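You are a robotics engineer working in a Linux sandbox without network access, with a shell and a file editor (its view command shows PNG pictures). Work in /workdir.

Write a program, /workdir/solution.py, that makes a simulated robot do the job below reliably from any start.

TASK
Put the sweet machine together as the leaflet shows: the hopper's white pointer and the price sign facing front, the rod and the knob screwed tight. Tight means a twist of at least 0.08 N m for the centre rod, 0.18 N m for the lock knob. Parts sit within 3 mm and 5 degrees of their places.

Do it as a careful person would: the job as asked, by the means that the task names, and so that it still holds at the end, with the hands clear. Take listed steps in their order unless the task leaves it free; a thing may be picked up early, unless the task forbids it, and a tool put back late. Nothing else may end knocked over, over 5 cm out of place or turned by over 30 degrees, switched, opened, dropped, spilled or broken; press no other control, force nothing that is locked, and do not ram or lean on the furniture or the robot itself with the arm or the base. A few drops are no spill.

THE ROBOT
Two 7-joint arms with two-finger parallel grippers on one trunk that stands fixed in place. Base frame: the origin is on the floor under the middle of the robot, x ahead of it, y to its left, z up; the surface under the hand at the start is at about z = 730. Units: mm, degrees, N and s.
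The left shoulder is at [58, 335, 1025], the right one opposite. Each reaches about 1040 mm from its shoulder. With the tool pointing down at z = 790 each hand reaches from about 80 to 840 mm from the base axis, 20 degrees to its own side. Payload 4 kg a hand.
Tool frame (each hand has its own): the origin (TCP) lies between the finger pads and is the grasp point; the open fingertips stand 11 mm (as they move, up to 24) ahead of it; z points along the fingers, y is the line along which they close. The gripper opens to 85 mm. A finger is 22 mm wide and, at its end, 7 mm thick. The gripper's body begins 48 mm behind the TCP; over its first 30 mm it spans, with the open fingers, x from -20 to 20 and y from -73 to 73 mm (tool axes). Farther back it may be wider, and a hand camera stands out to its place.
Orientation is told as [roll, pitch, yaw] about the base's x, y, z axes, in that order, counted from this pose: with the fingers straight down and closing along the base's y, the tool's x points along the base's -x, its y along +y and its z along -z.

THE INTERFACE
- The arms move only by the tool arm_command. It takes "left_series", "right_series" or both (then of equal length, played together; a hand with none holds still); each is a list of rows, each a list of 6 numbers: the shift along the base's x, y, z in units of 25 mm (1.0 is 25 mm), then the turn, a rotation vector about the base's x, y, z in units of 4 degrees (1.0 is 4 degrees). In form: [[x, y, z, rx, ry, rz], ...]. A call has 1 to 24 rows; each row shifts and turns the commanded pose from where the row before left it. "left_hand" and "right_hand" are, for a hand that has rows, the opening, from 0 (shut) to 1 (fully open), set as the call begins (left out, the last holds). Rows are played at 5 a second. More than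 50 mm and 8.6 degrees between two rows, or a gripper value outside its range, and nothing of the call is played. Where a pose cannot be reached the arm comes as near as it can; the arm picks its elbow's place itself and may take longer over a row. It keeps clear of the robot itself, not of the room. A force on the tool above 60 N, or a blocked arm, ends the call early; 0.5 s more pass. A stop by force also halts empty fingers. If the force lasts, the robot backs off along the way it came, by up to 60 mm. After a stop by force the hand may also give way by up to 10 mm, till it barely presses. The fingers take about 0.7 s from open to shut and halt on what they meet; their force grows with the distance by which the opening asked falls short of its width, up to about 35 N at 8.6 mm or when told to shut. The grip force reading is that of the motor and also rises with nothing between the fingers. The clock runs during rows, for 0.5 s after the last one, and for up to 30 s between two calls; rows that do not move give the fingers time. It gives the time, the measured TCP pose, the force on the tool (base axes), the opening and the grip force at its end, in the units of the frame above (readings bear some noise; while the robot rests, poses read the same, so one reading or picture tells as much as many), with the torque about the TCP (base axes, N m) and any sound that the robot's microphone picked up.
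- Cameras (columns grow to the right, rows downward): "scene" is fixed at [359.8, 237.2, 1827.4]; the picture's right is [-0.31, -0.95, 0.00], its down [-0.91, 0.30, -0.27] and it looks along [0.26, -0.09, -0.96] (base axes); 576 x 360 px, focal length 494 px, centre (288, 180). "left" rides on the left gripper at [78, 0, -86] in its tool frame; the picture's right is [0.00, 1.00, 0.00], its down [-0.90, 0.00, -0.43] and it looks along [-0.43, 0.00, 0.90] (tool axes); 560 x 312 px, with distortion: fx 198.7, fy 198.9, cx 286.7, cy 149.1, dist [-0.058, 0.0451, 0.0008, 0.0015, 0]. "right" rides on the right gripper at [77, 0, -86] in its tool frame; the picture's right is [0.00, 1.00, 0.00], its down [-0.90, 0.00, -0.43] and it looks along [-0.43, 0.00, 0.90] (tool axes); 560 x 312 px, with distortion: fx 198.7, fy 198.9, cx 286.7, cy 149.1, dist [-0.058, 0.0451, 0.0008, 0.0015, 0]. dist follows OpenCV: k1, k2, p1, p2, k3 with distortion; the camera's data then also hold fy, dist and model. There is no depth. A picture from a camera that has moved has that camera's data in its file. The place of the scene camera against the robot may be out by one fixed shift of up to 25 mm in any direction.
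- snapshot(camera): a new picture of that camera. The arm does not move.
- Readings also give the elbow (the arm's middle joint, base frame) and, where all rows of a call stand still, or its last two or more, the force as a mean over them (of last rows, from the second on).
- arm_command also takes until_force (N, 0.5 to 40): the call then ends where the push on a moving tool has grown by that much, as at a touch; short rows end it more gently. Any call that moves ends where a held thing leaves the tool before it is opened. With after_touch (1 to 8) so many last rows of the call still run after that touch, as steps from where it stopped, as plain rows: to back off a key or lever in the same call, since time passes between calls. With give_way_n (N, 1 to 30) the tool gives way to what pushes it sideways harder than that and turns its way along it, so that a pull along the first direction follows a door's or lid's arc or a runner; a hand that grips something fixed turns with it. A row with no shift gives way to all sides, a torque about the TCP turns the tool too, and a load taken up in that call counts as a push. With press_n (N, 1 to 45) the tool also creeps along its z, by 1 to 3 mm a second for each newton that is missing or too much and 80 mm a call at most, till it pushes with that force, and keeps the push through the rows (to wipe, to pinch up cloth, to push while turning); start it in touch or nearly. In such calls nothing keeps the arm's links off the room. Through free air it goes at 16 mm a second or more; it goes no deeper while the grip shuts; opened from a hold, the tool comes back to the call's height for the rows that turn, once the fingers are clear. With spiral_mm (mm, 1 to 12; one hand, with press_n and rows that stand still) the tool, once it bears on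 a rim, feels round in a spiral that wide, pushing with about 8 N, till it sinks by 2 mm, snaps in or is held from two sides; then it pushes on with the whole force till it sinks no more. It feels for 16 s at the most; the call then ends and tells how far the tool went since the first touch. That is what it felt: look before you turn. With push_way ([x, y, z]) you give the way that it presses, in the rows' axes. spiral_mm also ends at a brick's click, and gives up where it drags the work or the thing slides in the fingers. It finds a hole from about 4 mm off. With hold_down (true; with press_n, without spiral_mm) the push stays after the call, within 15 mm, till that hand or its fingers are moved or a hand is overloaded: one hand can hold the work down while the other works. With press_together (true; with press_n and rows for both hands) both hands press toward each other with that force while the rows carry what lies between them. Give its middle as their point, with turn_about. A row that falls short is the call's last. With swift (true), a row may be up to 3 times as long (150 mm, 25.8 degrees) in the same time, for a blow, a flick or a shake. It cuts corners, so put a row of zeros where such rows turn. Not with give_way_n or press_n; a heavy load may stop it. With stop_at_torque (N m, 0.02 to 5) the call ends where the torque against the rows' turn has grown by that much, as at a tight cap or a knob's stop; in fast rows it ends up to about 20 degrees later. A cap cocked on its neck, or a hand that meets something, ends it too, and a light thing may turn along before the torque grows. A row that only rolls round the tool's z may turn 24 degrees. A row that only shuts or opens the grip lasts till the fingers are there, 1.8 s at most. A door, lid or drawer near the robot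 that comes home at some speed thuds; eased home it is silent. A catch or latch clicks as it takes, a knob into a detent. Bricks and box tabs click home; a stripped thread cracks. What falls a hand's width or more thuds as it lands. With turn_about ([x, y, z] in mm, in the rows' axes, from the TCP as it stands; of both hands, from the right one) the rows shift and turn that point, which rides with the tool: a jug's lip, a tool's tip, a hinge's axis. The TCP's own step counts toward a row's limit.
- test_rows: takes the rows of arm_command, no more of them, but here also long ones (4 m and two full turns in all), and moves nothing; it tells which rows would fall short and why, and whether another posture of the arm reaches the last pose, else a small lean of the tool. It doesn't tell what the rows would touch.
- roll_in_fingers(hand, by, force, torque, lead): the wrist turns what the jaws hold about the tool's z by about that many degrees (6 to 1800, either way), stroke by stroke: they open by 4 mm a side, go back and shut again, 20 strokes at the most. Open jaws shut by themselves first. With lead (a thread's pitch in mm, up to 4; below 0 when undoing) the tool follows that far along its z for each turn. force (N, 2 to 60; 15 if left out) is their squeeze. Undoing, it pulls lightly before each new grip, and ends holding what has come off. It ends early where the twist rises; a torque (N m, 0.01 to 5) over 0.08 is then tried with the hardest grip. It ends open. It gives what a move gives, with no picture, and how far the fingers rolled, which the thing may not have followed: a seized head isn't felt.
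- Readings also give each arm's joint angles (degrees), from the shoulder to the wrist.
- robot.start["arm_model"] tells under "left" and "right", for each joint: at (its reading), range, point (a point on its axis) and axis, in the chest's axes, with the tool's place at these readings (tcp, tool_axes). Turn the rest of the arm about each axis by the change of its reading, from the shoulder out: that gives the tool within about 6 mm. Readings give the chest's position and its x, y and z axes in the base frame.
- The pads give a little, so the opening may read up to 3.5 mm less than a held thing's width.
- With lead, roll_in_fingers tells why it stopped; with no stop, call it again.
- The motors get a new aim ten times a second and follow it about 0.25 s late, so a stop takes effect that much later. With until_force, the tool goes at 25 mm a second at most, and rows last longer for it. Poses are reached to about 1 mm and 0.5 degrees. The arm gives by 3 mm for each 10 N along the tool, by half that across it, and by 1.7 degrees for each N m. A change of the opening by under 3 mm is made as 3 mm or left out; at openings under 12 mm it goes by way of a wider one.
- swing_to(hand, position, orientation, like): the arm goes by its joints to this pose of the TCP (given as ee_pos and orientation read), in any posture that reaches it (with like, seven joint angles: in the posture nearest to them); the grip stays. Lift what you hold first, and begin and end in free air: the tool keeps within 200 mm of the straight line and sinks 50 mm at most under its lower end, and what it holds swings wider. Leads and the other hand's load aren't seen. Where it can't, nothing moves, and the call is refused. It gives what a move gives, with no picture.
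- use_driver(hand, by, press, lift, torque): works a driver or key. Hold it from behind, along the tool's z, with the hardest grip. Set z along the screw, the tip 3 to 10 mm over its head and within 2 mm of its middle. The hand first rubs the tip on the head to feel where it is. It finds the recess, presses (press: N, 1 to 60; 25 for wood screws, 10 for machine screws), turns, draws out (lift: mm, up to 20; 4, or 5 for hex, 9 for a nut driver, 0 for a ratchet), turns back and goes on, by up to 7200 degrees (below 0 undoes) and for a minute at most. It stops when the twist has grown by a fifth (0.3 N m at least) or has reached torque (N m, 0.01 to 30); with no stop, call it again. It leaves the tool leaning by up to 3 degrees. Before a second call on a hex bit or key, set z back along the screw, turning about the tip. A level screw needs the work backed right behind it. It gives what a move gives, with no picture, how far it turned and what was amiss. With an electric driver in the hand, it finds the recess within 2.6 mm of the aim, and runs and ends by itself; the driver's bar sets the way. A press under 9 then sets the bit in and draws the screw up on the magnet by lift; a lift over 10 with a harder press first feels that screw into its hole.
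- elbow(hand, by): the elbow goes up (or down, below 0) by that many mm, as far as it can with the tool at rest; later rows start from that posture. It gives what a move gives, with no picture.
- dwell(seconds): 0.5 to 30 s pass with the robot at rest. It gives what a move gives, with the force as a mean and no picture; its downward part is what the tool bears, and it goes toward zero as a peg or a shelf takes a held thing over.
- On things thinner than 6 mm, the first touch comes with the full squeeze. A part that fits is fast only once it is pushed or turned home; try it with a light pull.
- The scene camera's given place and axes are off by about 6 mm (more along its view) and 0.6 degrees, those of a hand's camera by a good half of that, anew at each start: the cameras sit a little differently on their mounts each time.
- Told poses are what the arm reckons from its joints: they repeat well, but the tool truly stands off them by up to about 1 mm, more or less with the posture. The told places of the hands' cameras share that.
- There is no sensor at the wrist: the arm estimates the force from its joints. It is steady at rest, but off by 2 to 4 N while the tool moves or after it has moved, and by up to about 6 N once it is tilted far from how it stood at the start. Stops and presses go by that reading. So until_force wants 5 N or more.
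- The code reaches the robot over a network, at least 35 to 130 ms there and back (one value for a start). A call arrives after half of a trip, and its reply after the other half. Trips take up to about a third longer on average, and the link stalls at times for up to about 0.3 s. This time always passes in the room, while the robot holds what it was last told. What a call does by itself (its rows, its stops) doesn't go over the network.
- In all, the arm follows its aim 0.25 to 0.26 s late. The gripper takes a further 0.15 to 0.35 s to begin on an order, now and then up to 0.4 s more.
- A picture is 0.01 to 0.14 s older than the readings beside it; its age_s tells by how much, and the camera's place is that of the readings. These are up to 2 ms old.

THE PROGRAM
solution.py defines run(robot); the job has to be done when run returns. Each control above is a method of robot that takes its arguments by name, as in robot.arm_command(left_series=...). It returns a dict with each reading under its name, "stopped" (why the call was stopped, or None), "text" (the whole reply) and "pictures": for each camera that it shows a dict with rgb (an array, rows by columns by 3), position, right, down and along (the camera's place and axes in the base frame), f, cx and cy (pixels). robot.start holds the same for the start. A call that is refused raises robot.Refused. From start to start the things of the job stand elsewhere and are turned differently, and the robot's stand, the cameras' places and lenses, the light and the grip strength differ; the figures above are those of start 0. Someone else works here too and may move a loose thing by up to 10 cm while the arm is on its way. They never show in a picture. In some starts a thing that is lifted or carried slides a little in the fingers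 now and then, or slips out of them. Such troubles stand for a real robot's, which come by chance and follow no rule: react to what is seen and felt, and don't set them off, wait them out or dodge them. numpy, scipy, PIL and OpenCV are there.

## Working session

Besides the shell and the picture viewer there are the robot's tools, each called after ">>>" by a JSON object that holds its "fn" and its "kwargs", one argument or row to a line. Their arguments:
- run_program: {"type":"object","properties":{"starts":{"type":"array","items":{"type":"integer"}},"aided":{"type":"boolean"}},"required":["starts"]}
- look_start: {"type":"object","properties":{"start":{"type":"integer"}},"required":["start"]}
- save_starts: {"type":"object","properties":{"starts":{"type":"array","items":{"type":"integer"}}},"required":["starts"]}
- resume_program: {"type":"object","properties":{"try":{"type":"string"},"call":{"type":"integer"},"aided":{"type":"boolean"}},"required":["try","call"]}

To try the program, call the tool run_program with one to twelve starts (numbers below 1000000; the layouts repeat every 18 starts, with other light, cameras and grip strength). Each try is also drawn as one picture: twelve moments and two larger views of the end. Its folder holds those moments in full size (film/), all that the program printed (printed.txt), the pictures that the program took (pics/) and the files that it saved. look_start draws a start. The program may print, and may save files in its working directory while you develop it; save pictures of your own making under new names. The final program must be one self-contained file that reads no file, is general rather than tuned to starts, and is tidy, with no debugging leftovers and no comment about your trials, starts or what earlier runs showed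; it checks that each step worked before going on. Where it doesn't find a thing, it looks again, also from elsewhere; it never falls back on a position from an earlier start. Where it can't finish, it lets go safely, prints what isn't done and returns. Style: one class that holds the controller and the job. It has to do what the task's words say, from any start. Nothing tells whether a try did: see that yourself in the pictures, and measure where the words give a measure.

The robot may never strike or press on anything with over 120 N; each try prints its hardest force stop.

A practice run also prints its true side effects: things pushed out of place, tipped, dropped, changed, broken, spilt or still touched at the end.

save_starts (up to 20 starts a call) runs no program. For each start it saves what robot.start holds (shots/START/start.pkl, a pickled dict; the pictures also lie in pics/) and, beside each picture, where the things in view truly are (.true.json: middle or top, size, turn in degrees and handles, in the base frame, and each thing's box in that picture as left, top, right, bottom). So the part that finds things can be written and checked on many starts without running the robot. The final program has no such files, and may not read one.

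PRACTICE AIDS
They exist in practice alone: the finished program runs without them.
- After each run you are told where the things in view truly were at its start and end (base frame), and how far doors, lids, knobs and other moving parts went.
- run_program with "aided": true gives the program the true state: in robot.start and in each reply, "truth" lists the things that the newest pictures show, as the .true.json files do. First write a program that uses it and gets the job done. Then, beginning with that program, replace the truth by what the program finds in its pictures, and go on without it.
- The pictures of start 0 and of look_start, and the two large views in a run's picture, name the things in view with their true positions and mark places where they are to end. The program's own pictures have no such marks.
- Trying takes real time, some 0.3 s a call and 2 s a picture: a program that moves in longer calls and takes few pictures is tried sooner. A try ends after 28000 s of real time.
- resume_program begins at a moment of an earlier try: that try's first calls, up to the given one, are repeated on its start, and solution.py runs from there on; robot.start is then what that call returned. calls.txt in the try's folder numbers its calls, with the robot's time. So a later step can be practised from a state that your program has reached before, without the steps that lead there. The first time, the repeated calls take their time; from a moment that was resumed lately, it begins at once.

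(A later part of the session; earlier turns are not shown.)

```bash
cd /workdir; ls; ls dev runs; wc -l dev/*.py; tail -n 70 runs/013_start1/printed.txt | cut -c1-220
```

```text
dev
pics
runs
shots
solution.py
start0
tmp
dev:
a_geom.py
b_vision.py
build.sh
c_grip.py
crop.py
d_parts.py
e1.py
e2.py
e3.py
e4.py
e5.py
e_plan.py
g_ctl.py
kin.py
lib0.py
lib1.py
mont.py
shapefit.py
tools.py
x_phys.py
x_run.py

runs:
002_start1
003_start15
004_start12
005_start11
006_start4
007_start2
008_start7
009_start1
010_start1
011_start1
012_start1
013_start1
  215 dev/a_geom.py
  121 dev/b_vision.py
   26 dev/c_grip.py
   12 dev/crop.py
  136 dev/d_parts.py
   21 dev/e1.py
   24 dev/e2.py
   12 dev/e3.py
   38 dev/e4.py
   18 dev/e5.py
  186 dev/e_plan.py
  186 dev/g_ctl.py
   29 dev/kin.py
   44 dev/lib0.py
   45 dev/lib1.py
   21 dev/mont.py
   83 dev/shapefit.py
   44 dev/tools.py
  132 dev/x_phys.py
   12 dev/x_run.py
 1405 total
   #434 t=807.4 arm_command n=1 {} -> [587.7, -78.9, 1007.9] F[-0.1, 1.1, -0.4] M[-0.3, -0.11, 0.12] o=29.6 q=[11, 28, -10, 79, -8, 56, 42]  
   #436 t=811.7 arm_command n=15 {'until_force': 6} -> [587.8, -79.6, 999.4] F[1.5, 0.6, 1.1] M[-0.28, 0.1, 0.08] o=29.6 q=[11, 29, -11, 80, -8, 55, 42] stopped in row 13 (right hand): the force on the tool changed by as
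  left 6.32796031435646
  on lock knob: off [ 0.3 -0.   6.5] yaw 111 tilt 0
  swing 90.0 -150.0
   #439 t=815.8 arm_command n=12 {} -> [594.7, -78.1, 999.7] F[-3.3, -2.4, 1.6] M[-0.09, -0.18, -0.05] o=29.3 q=[10, 56, -28, 31, 6, 106, 120]  
   #440 t=819.8 arm_command n=15 {'stop_at_torque': 0.3} -> [585.9, -77.9, 999.2] F[1.4, -3.5, -0.1] M[-0.21, -0.12, 0.15] o=29.3 q=[25, 26, 0, 85, -1, 49, 5]  
   #441 t=823.3 arm_command n=15 {'stop_at_torque': 0.3} -> [590.4, -70.5, 998.7] F[-1.7, -4.9, 1.0] M[-0.05, -0.12, 0.12] o=29.3 q=[44, 53, 35, 37, -9, 102, -111]  
   #442 t=824.8 arm_command n=1 {'right_hand': 0.4894117647058824} -> [590.3, -70.5, 998.5] F[-1.0, -1.6, -0.8] M[0.17, -0.22, 0.05] o=41.5 q=[44, 53, 35, 37, -9, 102, -112]  
   #443 t=829.9 arm_command n=12 {'swift': True} -> [594.6, -76.9, 997.9] F[-0.6, -1.0, -0.1] M[0.02, -0.16, -0.13] o=41.2 q=[10, 57, -31, 31, 9, 106, 119]  
   #445 t=832.1 arm_command n=1 {'right_hand': 0.0} -> [594.5, -78.0, 998.8] F[-1.4, -2.8, 0.2] M[-0.07, 0.03, -0.11] o=29.3 q=[10, 57, -31, 31, 9, 106, 119]  
   #446 t=836.9 arm_command n=15 {'stop_at_torque': 0.3} -> [586.1, -78.0, 998.5] F[-1.4, -3.5, 0.0] M[-0.16, -0.02, 0.1] o=29.3 q=[22, 26, -2, 85, 0, 48, 4]  
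   #447 t=840.5 arm_command n=15 {'stop_at_torque': 0.3} -> [590.5, -70.6, 997.9] F[-3.5, -4.9, -1.5] M[0.11, -0.13, 0.18] o=29.3 q=[43, 53, 31, 37, -6, 101, -113]  
   #448 t=842.1 arm_command n=1 {'right_hand': 0.4894117647058824} -> [590.4, -70.7, 997.8] F[-0.7, -1.0, -1.5] M[0.1, -0.22, 0.17] o=41.5 q=[43, 53, 31, 37, -6, 102, -113]  
   #449 t=847.1 arm_command n=12 {'swift': True} -> [595.2, -77.1, 998.5] F[-2.3, -0.7, 0.4] M[0.0, -0.39, -0.17] o=41.2 q=[9, 58, -35, 29, 11, 107, 119]  
   #451 t=849.0 arm_command n=1 {} -> [596.3, -78.2, 997.7] F[-2.2, 0.5, 0.8] M[-0.12, -0.41, -0.11] o=41.2 q=[9, 58, -35, 30, 11, 106, 119]  
   #453 t=850.8 arm_command n=1 {} -> [595.3, -77.4, 997.4] F[-1.9, 0.2, 0.5] M[-0.08, -0.42, -0.12] o=41.2 q=[9, 57, -35, 30, 11, 106, 118]  
   #455 t=853.2 arm_command n=1 {'right_hand': 0.0} -> [594.6, -78.0, 997.1] F[-2.7, -1.2, 1.4] M[-0.22, -0.27, -0.05] o=29.3 q=[9, 57, -35, 30, 11, 106, 118]  
   #456 t=857.5 arm_command n=15 {'stop_at_torque': 0.3} -> [586.0, -78.3, 996.9] F[2.8, -1.5, 0.6] M[-0.03, -0.06, 0.13] o=29.3 q=[20, 26, -6, 85, 1, 48, 2]  
   #457 t=861.5 arm_command n=15 {'stop_at_torque': 0.3} -> [590.3, -70.5, 996.7] F[-3.0, -4.4, 0.6] M[0.19, -0.35, 0.3] o=28.7 q=[43, 53, 28, 38, -4, 101, -114]  
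   #458 t=862.7 arm_command n=1 {'right_hand': 0.4894117647058824} -> [590.9, -69.7, 997.8] F[-1.1, -0.3, -0.3] M[0.02, -0.25, 0.19] o=41.2 q=[42, 53, 28, 37, -4, 101, -114]  
   #459 t=867.7 arm_command n=12 {'swift': True} -> [595.0, -78.1, 997.5] F[-0.8, -1.7, 0.0] M[0.14, -0.11, -0.11] o=41.2 q=[9, 58, -36, 30, 12, 106, 118]  
   #461 t=869.5 arm_command n=1 {} -> [595.2, -77.3, 996.4] F[-0.6, -2.0, 0.3] M[0.12, -0.13, -0.08] o=41.2 q=[9, 58, -35, 30, 12, 106, 118]  
   #463 t=871.8 arm_command n=1 {'right_hand': 0.0} -> [595.1, -78.0, 996.7] F[-1.8, -3.8, 0.7] M[0.07, -0.05, -0.04] o=28.7 q=[9, 58, -35, 30, 12, 106, 118]  
   #464 t=875.3 arm_command n=15 {'stop_at_torque': 0.3} -> [586.2, -78.2, 996.3] F[-2.3, -2.2, -0.1] M[-0.25, -0.12, 0.01] o=28.7 q=[20, 26, -6, 85, 2, 48, 2]  
   #465 t=879.3 arm_command n=15 {'stop_at_torque': 0.3} -> [590.5, -70.2, 996.0] F[-3.5, -4.3, 0.4] M[0.06, -0.36, 0.32] o=28.7 q=[42, 53, 28, 38, -4, 101, -114]  
   #466 t=880.4 arm_command n=1 {'right_hand': 0.4894117647058824} -> [590.9, -69.3, 997.0] F[-1.1, -0.9, 0.7] M[0.02, -0.23, 0.2] o=41.2 q=[42, 52, 28, 38, -4, 101, -114]  
   #467 t=885.3 arm_command n=12 {'swift': True} -> [595.1, -77.8, 996.8] F[0.2, -1.9, 0.9] M[0.01, -0.05, 0.01] o=41.2 q=[8, 58, -39, 30, 15, 106, 118]  
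   #469 t=887.7 arm_command n=1 {'right_hand': 0.0} -> [594.9, -78.1, 997.0] F[-1.1, -3.3, 1.1] M[-0.05, -0.04, 0.04] o=28.7 q=[9, 58, -39, 30, 15, 106, 118]  
   #470 t=891.3 arm_command n=15 {'stop_at_torque': 0.3} -> [585.8, -78.1, 996.8] F[-1.3, -2.8, 1.6] M[-0.05, 0.15, 0.1] o=28.7 q=[18, 26, -9, 85, 4, 48, 1]  
   #471 t=894.5 arm_command n=15 {'stop_at_torque': 0.3} -> [586.6, -71.5, 996.6] F[-2.7, -1.0, 1.1] M[-0.12, -0.26, 0.33] o=28.7 q=[45, 39, 19, 63, 8, 76, -83] stopped in row 11 (right hand): the torque grew by the amou
  stopped at 1159.3386113829201
lock knob: off [ 0.3 -0.   3.5] yaw 116 tilt 0 -91.0
   #474 t=896.4 arm_command n=1 {} -> [586.7, -71.4, 996.6] F[-2.0, -0.4, 1.2] M[-0.05, -0.22, 0.33] o=28.7 q=[46, 40, 19, 62, 7, 77, -84]  
   probe [0.2, 20.3, 127.8] [-0.05, -0.23, 0.32] 28.7
   #476 t=898.3 arm_command n=1 {} -> [586.8, -71.3, 996.6] F[-1.8, 0.1, 1.1] M[-0.14, -0.25, 0.37] o=28.7 q=[46, 40, 20, 61, 7, 78, -86]  
   probe [0.2, 20.3, 126.0] [-0.14, -0.25, 0.36] 28.7
lock knob: off [ 0.3 -0.   3.5] yaw 112 tilt 0 -91.0 centre rod: off [ 0.3 -0.   0. ] yaw 25 tilt 0 domed lid: off [ 1.3 -0.   0. ] yaw 3 tilt 0
   #480 t=901.2 arm_command n=1 {} -> [587.0, -71.2, 996.6] F[-1.8, 0.4, 1.7] M[-0.13, -0.27, 0.34] o=28.7 q=[46, 41, 20, 60, 7, 79, -87]  
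   probe [0.2, 20.3, 123.8] [-0.14, -0.24, 0.32] 28.7
   #482 t=903.0 arm_command n=1 {} -> [587.6, -71.0, 996.5] F[-2.9, 0.5, 1.8] M[-0.07, -0.29, 0.3] o=28.7 q=[46, 41, 20, 59, 6, 80, -89]  
   probe [0.2, 20.3, 121.9] [-0.08, -0.3, 0.3] 28.7
   #484 t=904.9 arm_command n=1 {} -> [587.8, -71.0, 996.5] F[-3.1, 0.5, 1.3] M[-0.11, -0.32, 0.36] o=28.7 q=[45, 42, 21, 57, 6, 81, -91]  
   probe [0.2, 20.3, 119.7] [-0.12, -0.33, 0.34] 28.7
lock knob: off [ 0.3 -0.   3.5] yaw 106 tilt 0 -91.0 centre rod: off [ 0.3 -0.   0. ] yaw 25 tilt 0 domed lid: off [ 1.3 -0.   0. ] yaw 3 tilt 0
   #488 t=907.8 arm_command n=1 {} -> [587.9, -70.9, 996.5] F[-2.0, 0.5, 1.3] M[-0.19, -0.28, 0.32] o=28.7 q=[45, 43, 21, 56, 5, 82, -92]  
   probe [0.2, 20.3, 118.0] [-0.18, -0.29, 0.31] 28.7
   #490 t=909.6 arm_command n=1 {} -> [588.1, -70.7, 996.5] F[-1.7, 0.0, 0.6] M[-0.23, -0.2, 0.3] o=28.7 q=[45, 43, 22, 55, 5, 84, -94]  
   probe [0.2, 20.3, 115.9] [-0.23, -0.21, 0.28] 28.7
   #492 t=911.4 arm_command n=1 {} -> [588.1, -70.6, 996.5] F[-1.4, 0.8, 0.8] M[-0.31, -0.18, 0.27] o=28.7 q=[45, 44, 22, 54, 4, 85, -95]  
   probe [0.2, 20.3, 114.1] [-0.31, -0.2, 0.27] 28.7
lock knob: off [ 0.3 -0.   3.5] yaw 101 tilt 0 -91.0 centre rod: off [ 0.3 -0.   0. ] yaw 25 tilt 0 domed lid: off [ 1.3 -0.   0. ] yaw 3 tilt 0
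   #496 t=914.4 arm_command n=1 {} -> [588.3, -70.5, 996.5] F[-1.0, 0.3, 0.5] M[-0.19, -0.13, 0.24] o=28.7 q=[45, 45, 22, 53, 4, 86, -97]  
   probe [0.2, 20.3, 112.0] [-0.21, -0.13, 0.23] 28.7
   #498 t=916.2 arm_command n=1 {} -> [588.5, -70.4, 996.5] F[-1.3, -0.3, 0.4] M[-0.17, -0.14, 0.21] o=28.7 q=[45, 45, 23, 51, 3, 87, -98]  
   probe [0.2, 20.3, 110.0] [-0.15, -0.15, 0.2] 28.7
   #500 t=918.1 arm_command n=1 {} -> [588.6, -70.3, 996.7] F[-1.4, 0.1, 0.3] M[-0.17, -0.21, 0.25] o=28.7 q=[45, 46, 23, 50, 3, 89, -100]  
   probe [0.2, 20.3, 107.9] [-0.18, -0.22, 0.25] 28.7
lock knob: off [ 0.3 -0.   3.5] yaw 94 tilt 0 -91.0 centre rod: off [ 0.3 -0.   0. ] yaw 25 tilt 0 domed lid: off [ 1.3 -0.   0. ] yaw 3 tilt 0
   #504 t=921.1 arm_command n=1 {} -> [588.7, -70.3, 996.7] F[-1.0, 0.1, 0.4] M[-0.18, -0.21, 0.3] o=28.7 q=[44, 47, 23, 49, 2, 90, -101]  
   probe [0.1, 20.3, 105.8] [-0.18, -0.22, 0.3] 28.7
   #506 t=922.9 arm_command n=1 {} -> [588.9, -70.3, 996.7] F[-1.3, 0.1, 0.9] M[-0.13, -0.19, 0.26] o=28.7 q=[44, 47, 24, 48, 2, 91, -103]  
   probe [0.1, 20.3, 104.0] [-0.15, -0.19, 0.25] 28.7
   #508 t=924.7 arm_command n=1 {} -> [589.1, -70.2, 996.7] F[-1.5, 0.7, 1.6] M[-0.21, -0.21, 0.23] o=28.7 q=[44, 48, 24, 46, 1, 93, -104]  
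   probe [0.1, 20.3, 101.9] [-0.21, -0.23, 0.22] 28.7
lock knob: off [ 0.3 -0.   3.5] yaw 88 tilt 0 -91.0 centre rod: off [ 0.3 -0.   0. ] yaw 25 tilt 0 domed lid: off [ 1.3 -0.   0. ] yaw 3 tilt 0
   #512 t=928.0 arm_command n=1 {'right_hand': 0.5129411764705882} -> [589.1, -70.2, 996.7] F[-1.6, 0.7, 0.9] M[-0.22, -0.23, 0.21] o=43.2 q=[44, 48, 24, 46, 1, 93, -104]  
   #513 t=929.2 arm_command n=3 {} -> [588.7, -69.6, 1032.1] F[0.1, 0.2, -2.7] M[-0.19, -0.12, 0.12] o=43.2 q=[43, 48, 24, 40, 1, 99, -103]  
  RESULT lock knob: off [ 0.3 -0.   3.5] yaw 88 tilt 0 base [565.0, -105.0, 805.0] -91.0
SAVED 515
```

```bash
cd /workdir; cat dev/a_geom.py dev/b_vision.py dev/c_grip.py
```

```text
"""Assembles the sweet machine of the leaflet with two arms and their hand cameras.

Lengths are in mm, angles in degrees. A pose is a 4 x 4 matrix.
"""
import functools
import itertools
from types import SimpleNamespace as Record

import cv2
import numpy as np
from scipy.spatial.transform import Rotation

# ---------------------------------------------------------------- poses

UP = np.array([0.0, 0.0, 1.0])


def shift(x=0.0, y=0.0, z=0.0):
    pose = np.eye(4)
    pose[:3, 3] = x, y, z
    return pose


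def turn(axis, angle):
    i, j = {"x": (1, 2), "y": (2, 0), "z": (0, 1)}[axis]
    c, s = np.cos(np.radians(angle)), np.sin(np.radians(angle))
    pose = np.eye(4)
    pose[i, i], pose[i, j], pose[j, i], pose[j, j] = c, -s, s, c
    return pose


def about(point, angle):
    """A turn about the upright line through the point."""
    return shift(*point) @ turn("z", angle) @ shift(*-point)


def twist(step):
    """The pose of a shift and a rotation vector."""
    pose = shift(*step[:3])
    pose[:3, :3] = cv2.Rodrigues(np.radians(np.asarray(step[3:6], float)))[0]
    return pose


def inverse(pose):
    back = np.eye(4)
    back[:3, :3] = pose[:3, :3].T
    back[:3, 3] = -pose[:3, :3].T @ pose[:3, 3]
    return back


def apply(pose, points):
    return np.asarray(points, float) @ pose[:3, :3].T + pose[:3, 3]


def difference(start, end):
    """Shift and rotation vector, in the outer axes, from one pose to another."""
    rotation = Rotation.from_matrix(end[:3, :3] @ start[:3, :3].T)
    return np.r_[end[:3, 3] - start[:3, 3], rotation.as_rotvec(degrees=True)]


def heading(vector):
    return np.degrees(np.arctan2(vector[1], vector[0]))


def wrap(angle, period=360.0):
    return (angle + period / 2) % period - period / 2


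def norm(vector):
    return np.linalg.norm(vector, axis=-1)


def unit(vector):
    vector = np.asarray(vector, float)
    return vector / np.maximum(norm(vector), 1e-9)[..., None]


DOWN = turn("y", 180)

# ---------------------------------------------------------------- shapes


def half_planes(outline):
    outline = np.array(outline, float)
    sides = np.roll(outline, -1, 0) - outline
    normals = unit(sides[:, ::-1] * [1, -1])
    offsets = (normals * outline).sum(1)
    sign = np.sign(offsets - normals @ outline.mean(0))
    return outline, normals * sign[:, None], offsets * sign


def prism(outline, low, high, frame=np.eye(4)):
    """A convex outline in x and y, drawn out along z."""
    outline, normals, offsets = half_planes(outline)
    normals = np.vstack([np.c_[normals, np.zeros(len(normals))], UP, -UP]) @ frame[:3, :3].T
    offsets = np.r_[offsets, high, -low] + normals @ frame[:3, 3]
    foot, top = (apply(frame, np.c_[outline, np.full(len(outline), z)]) for z in (low, high))
    lines = [*zip(foot, np.roll(foot, 1, 0)), *zip(top, np.roll(top, 1, 0)), *zip(foot, top)]
    return Record(axis=None, normals=normals, offsets=offsets, lines=lines, corners=np.vstack([foot, top]))


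def box(x0, x1, y0, y1, z0, z1, frame=np.eye(4)):
    return prism([(x0, y0), (x1, y0), (x1, y1), (x0, y1)], min(z0, z1), max(z0, z1), frame)


def lathe(outline, axis=(0.0, 0.0)):
    """A convex outline in radius and z, turned about an upright axis."""
    outline, normals, offsets = half_planes(outline)
    outer = (outline[:, 0] > 0) | (np.roll(outline[:, 0], -1) > 0)
    reach = outline[:, 0].max()
    corners = [(axis[0] + s * reach, axis[1] + s * reach, z) for s in (-1, 1) for z in outline[:, 1]]
    return Record(axis=np.array(axis, float), outline=outline, sides=normals,
                  normals=normals[outer], offsets=offsets[outer], corners=np.array(corners))


def tube(inner, outer, low, high, axis=(0.0, 0.0)):
    return lathe([(inner, low), (outer, low), (outer, high), (inner, high)], axis)


def distance(solids, points):
    """How far the points lie outside the solids at least; below 0 inside."""
    flat = np.asarray(points, np.float32).reshape(-1, 3).T
    nearest = np.full(flat.shape[1], np.inf, np.float32)
    for solid in solids:
        place = flat
        if solid.axis is not None:
            place = np.stack([np.hypot(flat[0] - solid.axis[0], flat[1] - solid.axis[1]), flat[2]])
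        np.minimum(nearest, (solid.normals @ place - solid.offsets[:, None]).max(0), out=nearest)
    return nearest.reshape(np.shape(points)[:-1])


def edges_of(solids, spacing=2.0):
    """Points on the outer edges of the united solids, and the edges' directions."""
    points, tangents = [], []
    for solid in solids:
        if solid.axis is None:
            for a, b in solid.lines:
                count = max(1, round(norm(b - a) / spacing))
                points.append(a + np.outer((np.arange(count) + 0.5) / count, b - a))
                tangents.append(np.tile(unit(b - a), (count, 1)))
            continue
        for radius, z in solid.outline[solid.outline[:, 0] > 0]:
            angles = np.linspace(0, 2 * np.pi, max(12, round(2 * np.pi * radius / spacing)), endpoint=False)
            c, s = np.cos(angles), np.sin(angles)
            points.append(np.c_[solid.axis[0] + radius * c, solid.axis[1] + radius * s, z + 0 * c])
            tangents.append(np.c_[-s, c, 0 * c])
    points, tangents = np.vstack(points), np.vstack(tangents)
    across = unit(np.cross(tangents, np.where(np.abs(tangents[:, 2:]) > 0.9, [1.0, 0, 0], UP)))
    angles = np.radians(np.arange(16) * 22.5 + 11)[:, None, None]
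    around = points + 0.3 * (np.cos(angles) * across + np.sin(angles) * np.cross(tangents, across))
    outer = (distance(solids, around) < 0).sum(0) <= 6
    return points[outer], tangents[outer]


def contours_of(solids, eye, spacing=2.0):
    """Points where a sight line grazes the round faces, and the contours' directions."""
    points, tangents = [np.zeros((0, 3))], [np.zeros((0, 3))]
    for solid in solids:
        if solid.axis is None:
            continue
        offset = eye[:2] - solid.axis
        for a, b, normal in zip(solid.outline, np.roll(solid.outline, -1, 0), solid.sides):
            if normal[0] < 0.3:
                continue
            cosine = (a[0] - normal[1] / normal[0] * (eye[2] - a[1])) / max(norm(offset), 1e-6)
            if abs(cosine) > 0.95:
                continue
            count = max(1, round(norm(b - a) / spacing))
            profile = a + np.outer((np.arange(count) + 0.5) / count, b - a)
            for side in (-1, 1):
                angle = np.arctan2(offset[1], offset[0]) + side * np.arccos(cosine)
                outward = np.array([np.cos(angle), np.sin(angle)])
                points.append(np.c_[solid.axis + np.outer(profile[:, 0], outward), profile[:, 1]])
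                tangents.append(np.tile(unit(np.r_[(b - a)[0] * outward, (b - a)[1]]), (count, 1)))
    return np.vstack(points), np.vstack(tangents)


def shape(solids, spacing=2.0, seen=None, glassy=False):
    """A body; seen are the solids that can hide something from a camera."""
    corners = np.vstack([solid.corners for solid in solids])
    points, tangents = edges_of(solids, spacing)
    return Record(solids=solids, seen=seen or solids, glassy=glassy, points=points, tangents=tangents,
                  low=corners.min(0), high=corners.max(0))


def clearance(body, pose, other, where, enough=20.0):
    """The gap between two bodies, up to enough."""
    gap = enough
    for a, b, between in ((body, other, inverse(where) @ pose), (other, body, inverse(pose) @ where)):
        points = apply(between, a.points)
        points = points[((points > b.low - gap) & (points < b.high + gap)).all(1)]
        if len(points):
            gap = min(gap, distance(b.solids, points).min())
    return gap


def hidden(body, pose, points, eye, margin=-0.15):
    """Which of the points the body hides from the eye."""
    back = inverse(pose)
    points, eye = apply(back, points), apply(back, eye)
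    ways = unit(eye - points) + 1e-9
    pad = max(margin, 0.0)
    a, b = (body.low - pad - points) / ways, (body.high + pad - points) / ways
    enter = np.maximum(np.minimum(a, b).max(1), 0.5)
    leave = np.minimum(np.maximum(a, b).min(1), norm(eye - points))
    covered = np.zeros(len(points), bool)
    active = np.flatnonzero(enter < leave)
    while len(active):
        gap = distance(body.seen, points[active] + ways[active] * enter[active, None]) - margin
        covered[active] = gap < 0
        enter[active] += np.maximum(gap, 1.2)
        active = active[(gap >= 0) & (enter[active] < leave[active])]
    return covered


# ---------------------------------------------------------------- seeing


def make_view(picture, camera=None):
    """A picture with its told camera pose; camera holds the mount's correction."""
    axes = np.column_stack([picture["right"], picture["down"], picture["along"]])
    told = shift(*picture["position"])
    told[:3, :3] = Rotation.from_matrix(axes).as_matrix()
    rgb = np.asarray(picture["rgb"], np.float32)
    return Record(told=told, camera=camera or Record(error=np.zeros(7)), rgb=rgb, tool=None, gripper=None,
                  smooth=cv2.GaussianBlur(np.sqrt(rgb + 4) * 16, (0, 0), 0.6),
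                  focal=np.array([picture["f"], picture.get("fy", picture["f"])]),
                  centre=np.array([picture["cx"], picture["cy"]]) - 0.5,
                  lens=np.array(picture.get("dist", np.zeros(5)), float))


def eye_of(view):
    return view.told @ twist(view.camera.error)


def project(view, points):
    local = apply(inverse(eye_of(view)), points)
    depth = np.maximum(local[..., 2], 1e-3)
    x, y = np.clip(local[..., 0] / depth, -3, 3), np.clip(local[..., 1] / depth, -3, 3)
    k1, k2, p1, p2, k3 = view.lens
    r2 = x * x + y * y
    radial = 1 + r2 * (k1 + r2 * (k2 + r2 * k3))
    u = x * radial + 2 * p1 * x * y + p2 * (r2 + 2 * x * x)
    v = y * radial + p1 * (r2 + 2 * y * y) + 2 * p2 * x * y
    return np.stack([u, v], -1) * view.focal * (1 + view.camera.error[6] / 100) + view.centre


def in_frame(view, pixels, border=3):
    rows, columns = view.rgb.shape[:2]
    return ((pixels >= border) & (pixels < [columns - 1 - border, rows - 1 - border])).all(-1)


def sample(image, pixels):
    pixels = np.asarray(pixels, np.float32)
    if pixels.ndim == 2:
        return sample(image, pixels[:, None])[:, 0]
    return cv2.remap(image, pixels, None, cv2.INTER_LINEAR, borderMode=cv2.BORDER_REPLICATE)


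def visible_edges(view, body, pose, blockers=()):
    """The body's edge points and directions, in its own frame, that the view can show."""
    eye = eye_of(view)[:3, 3]
    grazing = contours_of(body.solids, apply(inverse(pose), eye))
    points, tangents = np.vstack([body.points, grazing[0]]), np.vstack([body.tangents, grazing[1]])
    placed = apply(pose, points)
    foreshortened = np.abs((unit(placed - eye) * (tangents @ pose[:3, :3].T)).sum(1)) > 0.96
    keep = np.flatnonzero(in_frame(view, project(view, placed)) & ~foreshortened)
    covers = [(body, pose, -0.15)] + [(other, where, 0.3) for other, where in blockers]
    if view.gripper is not None:
        covers.append((view.gripper, view.tool, 1.5))
    for other, where, margin in covers:
        if len(keep) and not other.glassy:
            keep = keep[~hidden(other, where, placed[keep], eye, margin)]
    return points[keep], tangents[keep]


def edge_profiles(view, points, tangents, reach):
    """Where the edge points fall in the view, their normals there and the contrast along these."""
    pixels = project(view, points)
    along = project(view, points + tangents * 0.5) - pixels
    length = norm(along)
    along = unit(along)
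    normals = along[:, ::-1] * [1, -1]
    steps = np.arange(-reach - 0.5, reach + 0.51, 0.5)
    lines = pixels[:, None] + steps[:, None] * normals[:, None]
    colours = sum(sample(view.smooth, lines + side * along[:, None]) for side in (-1, 0, 1)) / 3
    contrast = norm(colours[:, 2:] - colours[:, :-2])
    return pixels, normals, steps[1:-1], contrast, length


def nearest_edges(steps, contrast, spread):
    """For each profile the offset to its likeliest edge, and how far that can be trusted."""
    left, middle, right = contrast[:, :-2], contrast[:, 1:-1], contrast[:, 2:]
    peak = (middle > left) & (middle >= right)
    offsets = steps[1:-1] + 0.25 * (right - left) / np.where(peak, 2 * middle - left - right, np.inf)
    strength = np.clip((middle - 3) / 14, 0, 1) * (middle / (contrast.max(1, keepdims=True) + 1e-6)) ** 0.7
    chance = peak * strength * np.exp(-0.5 * (offsets / spread) ** 2)
    total = chance.sum(1)
    return (chance * offsets).sum(1) / (total + 1e-9), np.minimum(total, 1.0)


def fit(sightings, place, prior, spreads=(4, 3, 2, 1.5, 1, 0.8, 0.8)):
    """Moves bodies, and cameras if wanted, till their edges meet those in the views.

    sightings lists (view, body, blockers). place(x) gives a pose for each of them and may set camera errors;
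    prior is how far each x is expected to lie from 0. Gives x, the share of the edges met and x's covariance.
    """
    prior = np.asarray(prior, float)
    x, shown = np.zeros(len(prior)), None
    for number, spread in enumerate(spreads):
        poses = place(x)
        if number % 3 == 0:
            shown = [visible_edges(view, body, pose, blockers)
                     for (view, body, blockers), pose in zip(sightings, poses)]
        used = [i for i, (points, _) in enumerate(shown) if len(points)]
        if not used:
            return x, 0.0, np.diag(prior ** 2)
        found = []
        for i in used:
            pixels, normals, steps, contrast, length = edge_profiles(
                sightings[i][0], apply(poses[i], shown[i][0]), shown[i][1] @ poses[i][:3, :3].T,
                np.ceil(2.5 * spread))
            found.append((pixels, normals, *nearest_edges(steps, contrast, spread), np.minimum(length, 1.0)))
        pixels, normals, offsets, trust, length = (np.concatenate(column) for column in zip(*found))
        slopes = []
        for nudge in np.eye(len(x)) * 0.02:
            moved = place(x + nudge)
            there = np.vstack([project(sightings[i][0], apply(moved[i], shown[i][0])) for i in used])
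            slopes.append(((there - pixels) * normals).sum(1) / 0.02)
        weighted = np.array(slopes) * trust * length
        normal = weighted @ np.transpose(slopes) + np.diag(prior ** -2)
        x = x + np.linalg.solve(normal, weighted @ offsets - x / prior ** 2) * (1.4 if spread > 1 else 1.1)
    place(x)
    return x, float((trust * length).sum() / length.sum()), np.linalg.inv(normal)




# ---------------------------------------------------------------- the gripper


def fingertip(opening):
    """How far the fingertips stand ahead of the TCP."""
    return np.sqrt(57.5 ** 2 - (opening / 2 - 5.7) ** 2) - 33.0


@functools.lru_cache(maxsize=None)
def gripper_shape(opening):
    half, tip = opening / 2, fingertip(opening)
    knuckle = np.array([62.0, -87.0]) + (1 - opening / 85) * np.array([-6.0, 23.5])
    solids = [box(-20, 20, -22, 22, -100, -60), box(-30, 30, -38, 38, -100, -74), tube(0, 47, -360, -92),
              box(20, 95, -22, 22, -112, -70), box(30, 92, -46, 46, -172, -140), box(-67, -30, -25, 25, -127, -83)]
    for side in (-1, 1):
        plane = np.array([[0, 0, side, 0], [side, 0, 0, 0], [0, 1, 0, 0], [0, 0, 0, 1.0]])
        solids += [
            prism([(half, tip), (half + 7.5, tip), (half + 8.5, tip - 38), (half, tip - 38)], -11, 11, plane),
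            prism([(half + 1, tip - 37), (half + 14, tip - 34), (half + 32, tip - 47), (half + 32, tip - 57),
                   (half + 1, tip - 51)], -14, 14, plane),
            prism([(half + 32, tip - 49), (half + 19, tip - 53), knuckle + [-30, -6], knuckle + [7, -5],
                   knuckle + [7, 3]], -14, 14, plane),
            prism([(half + 1, tip - 41), (half + 14, tip - 43), (21, -80), (6, -75)], -20, 20, plane)]
    return shape(solids, spacing=5.0, seen=solids[:2] + solids[6:])
```

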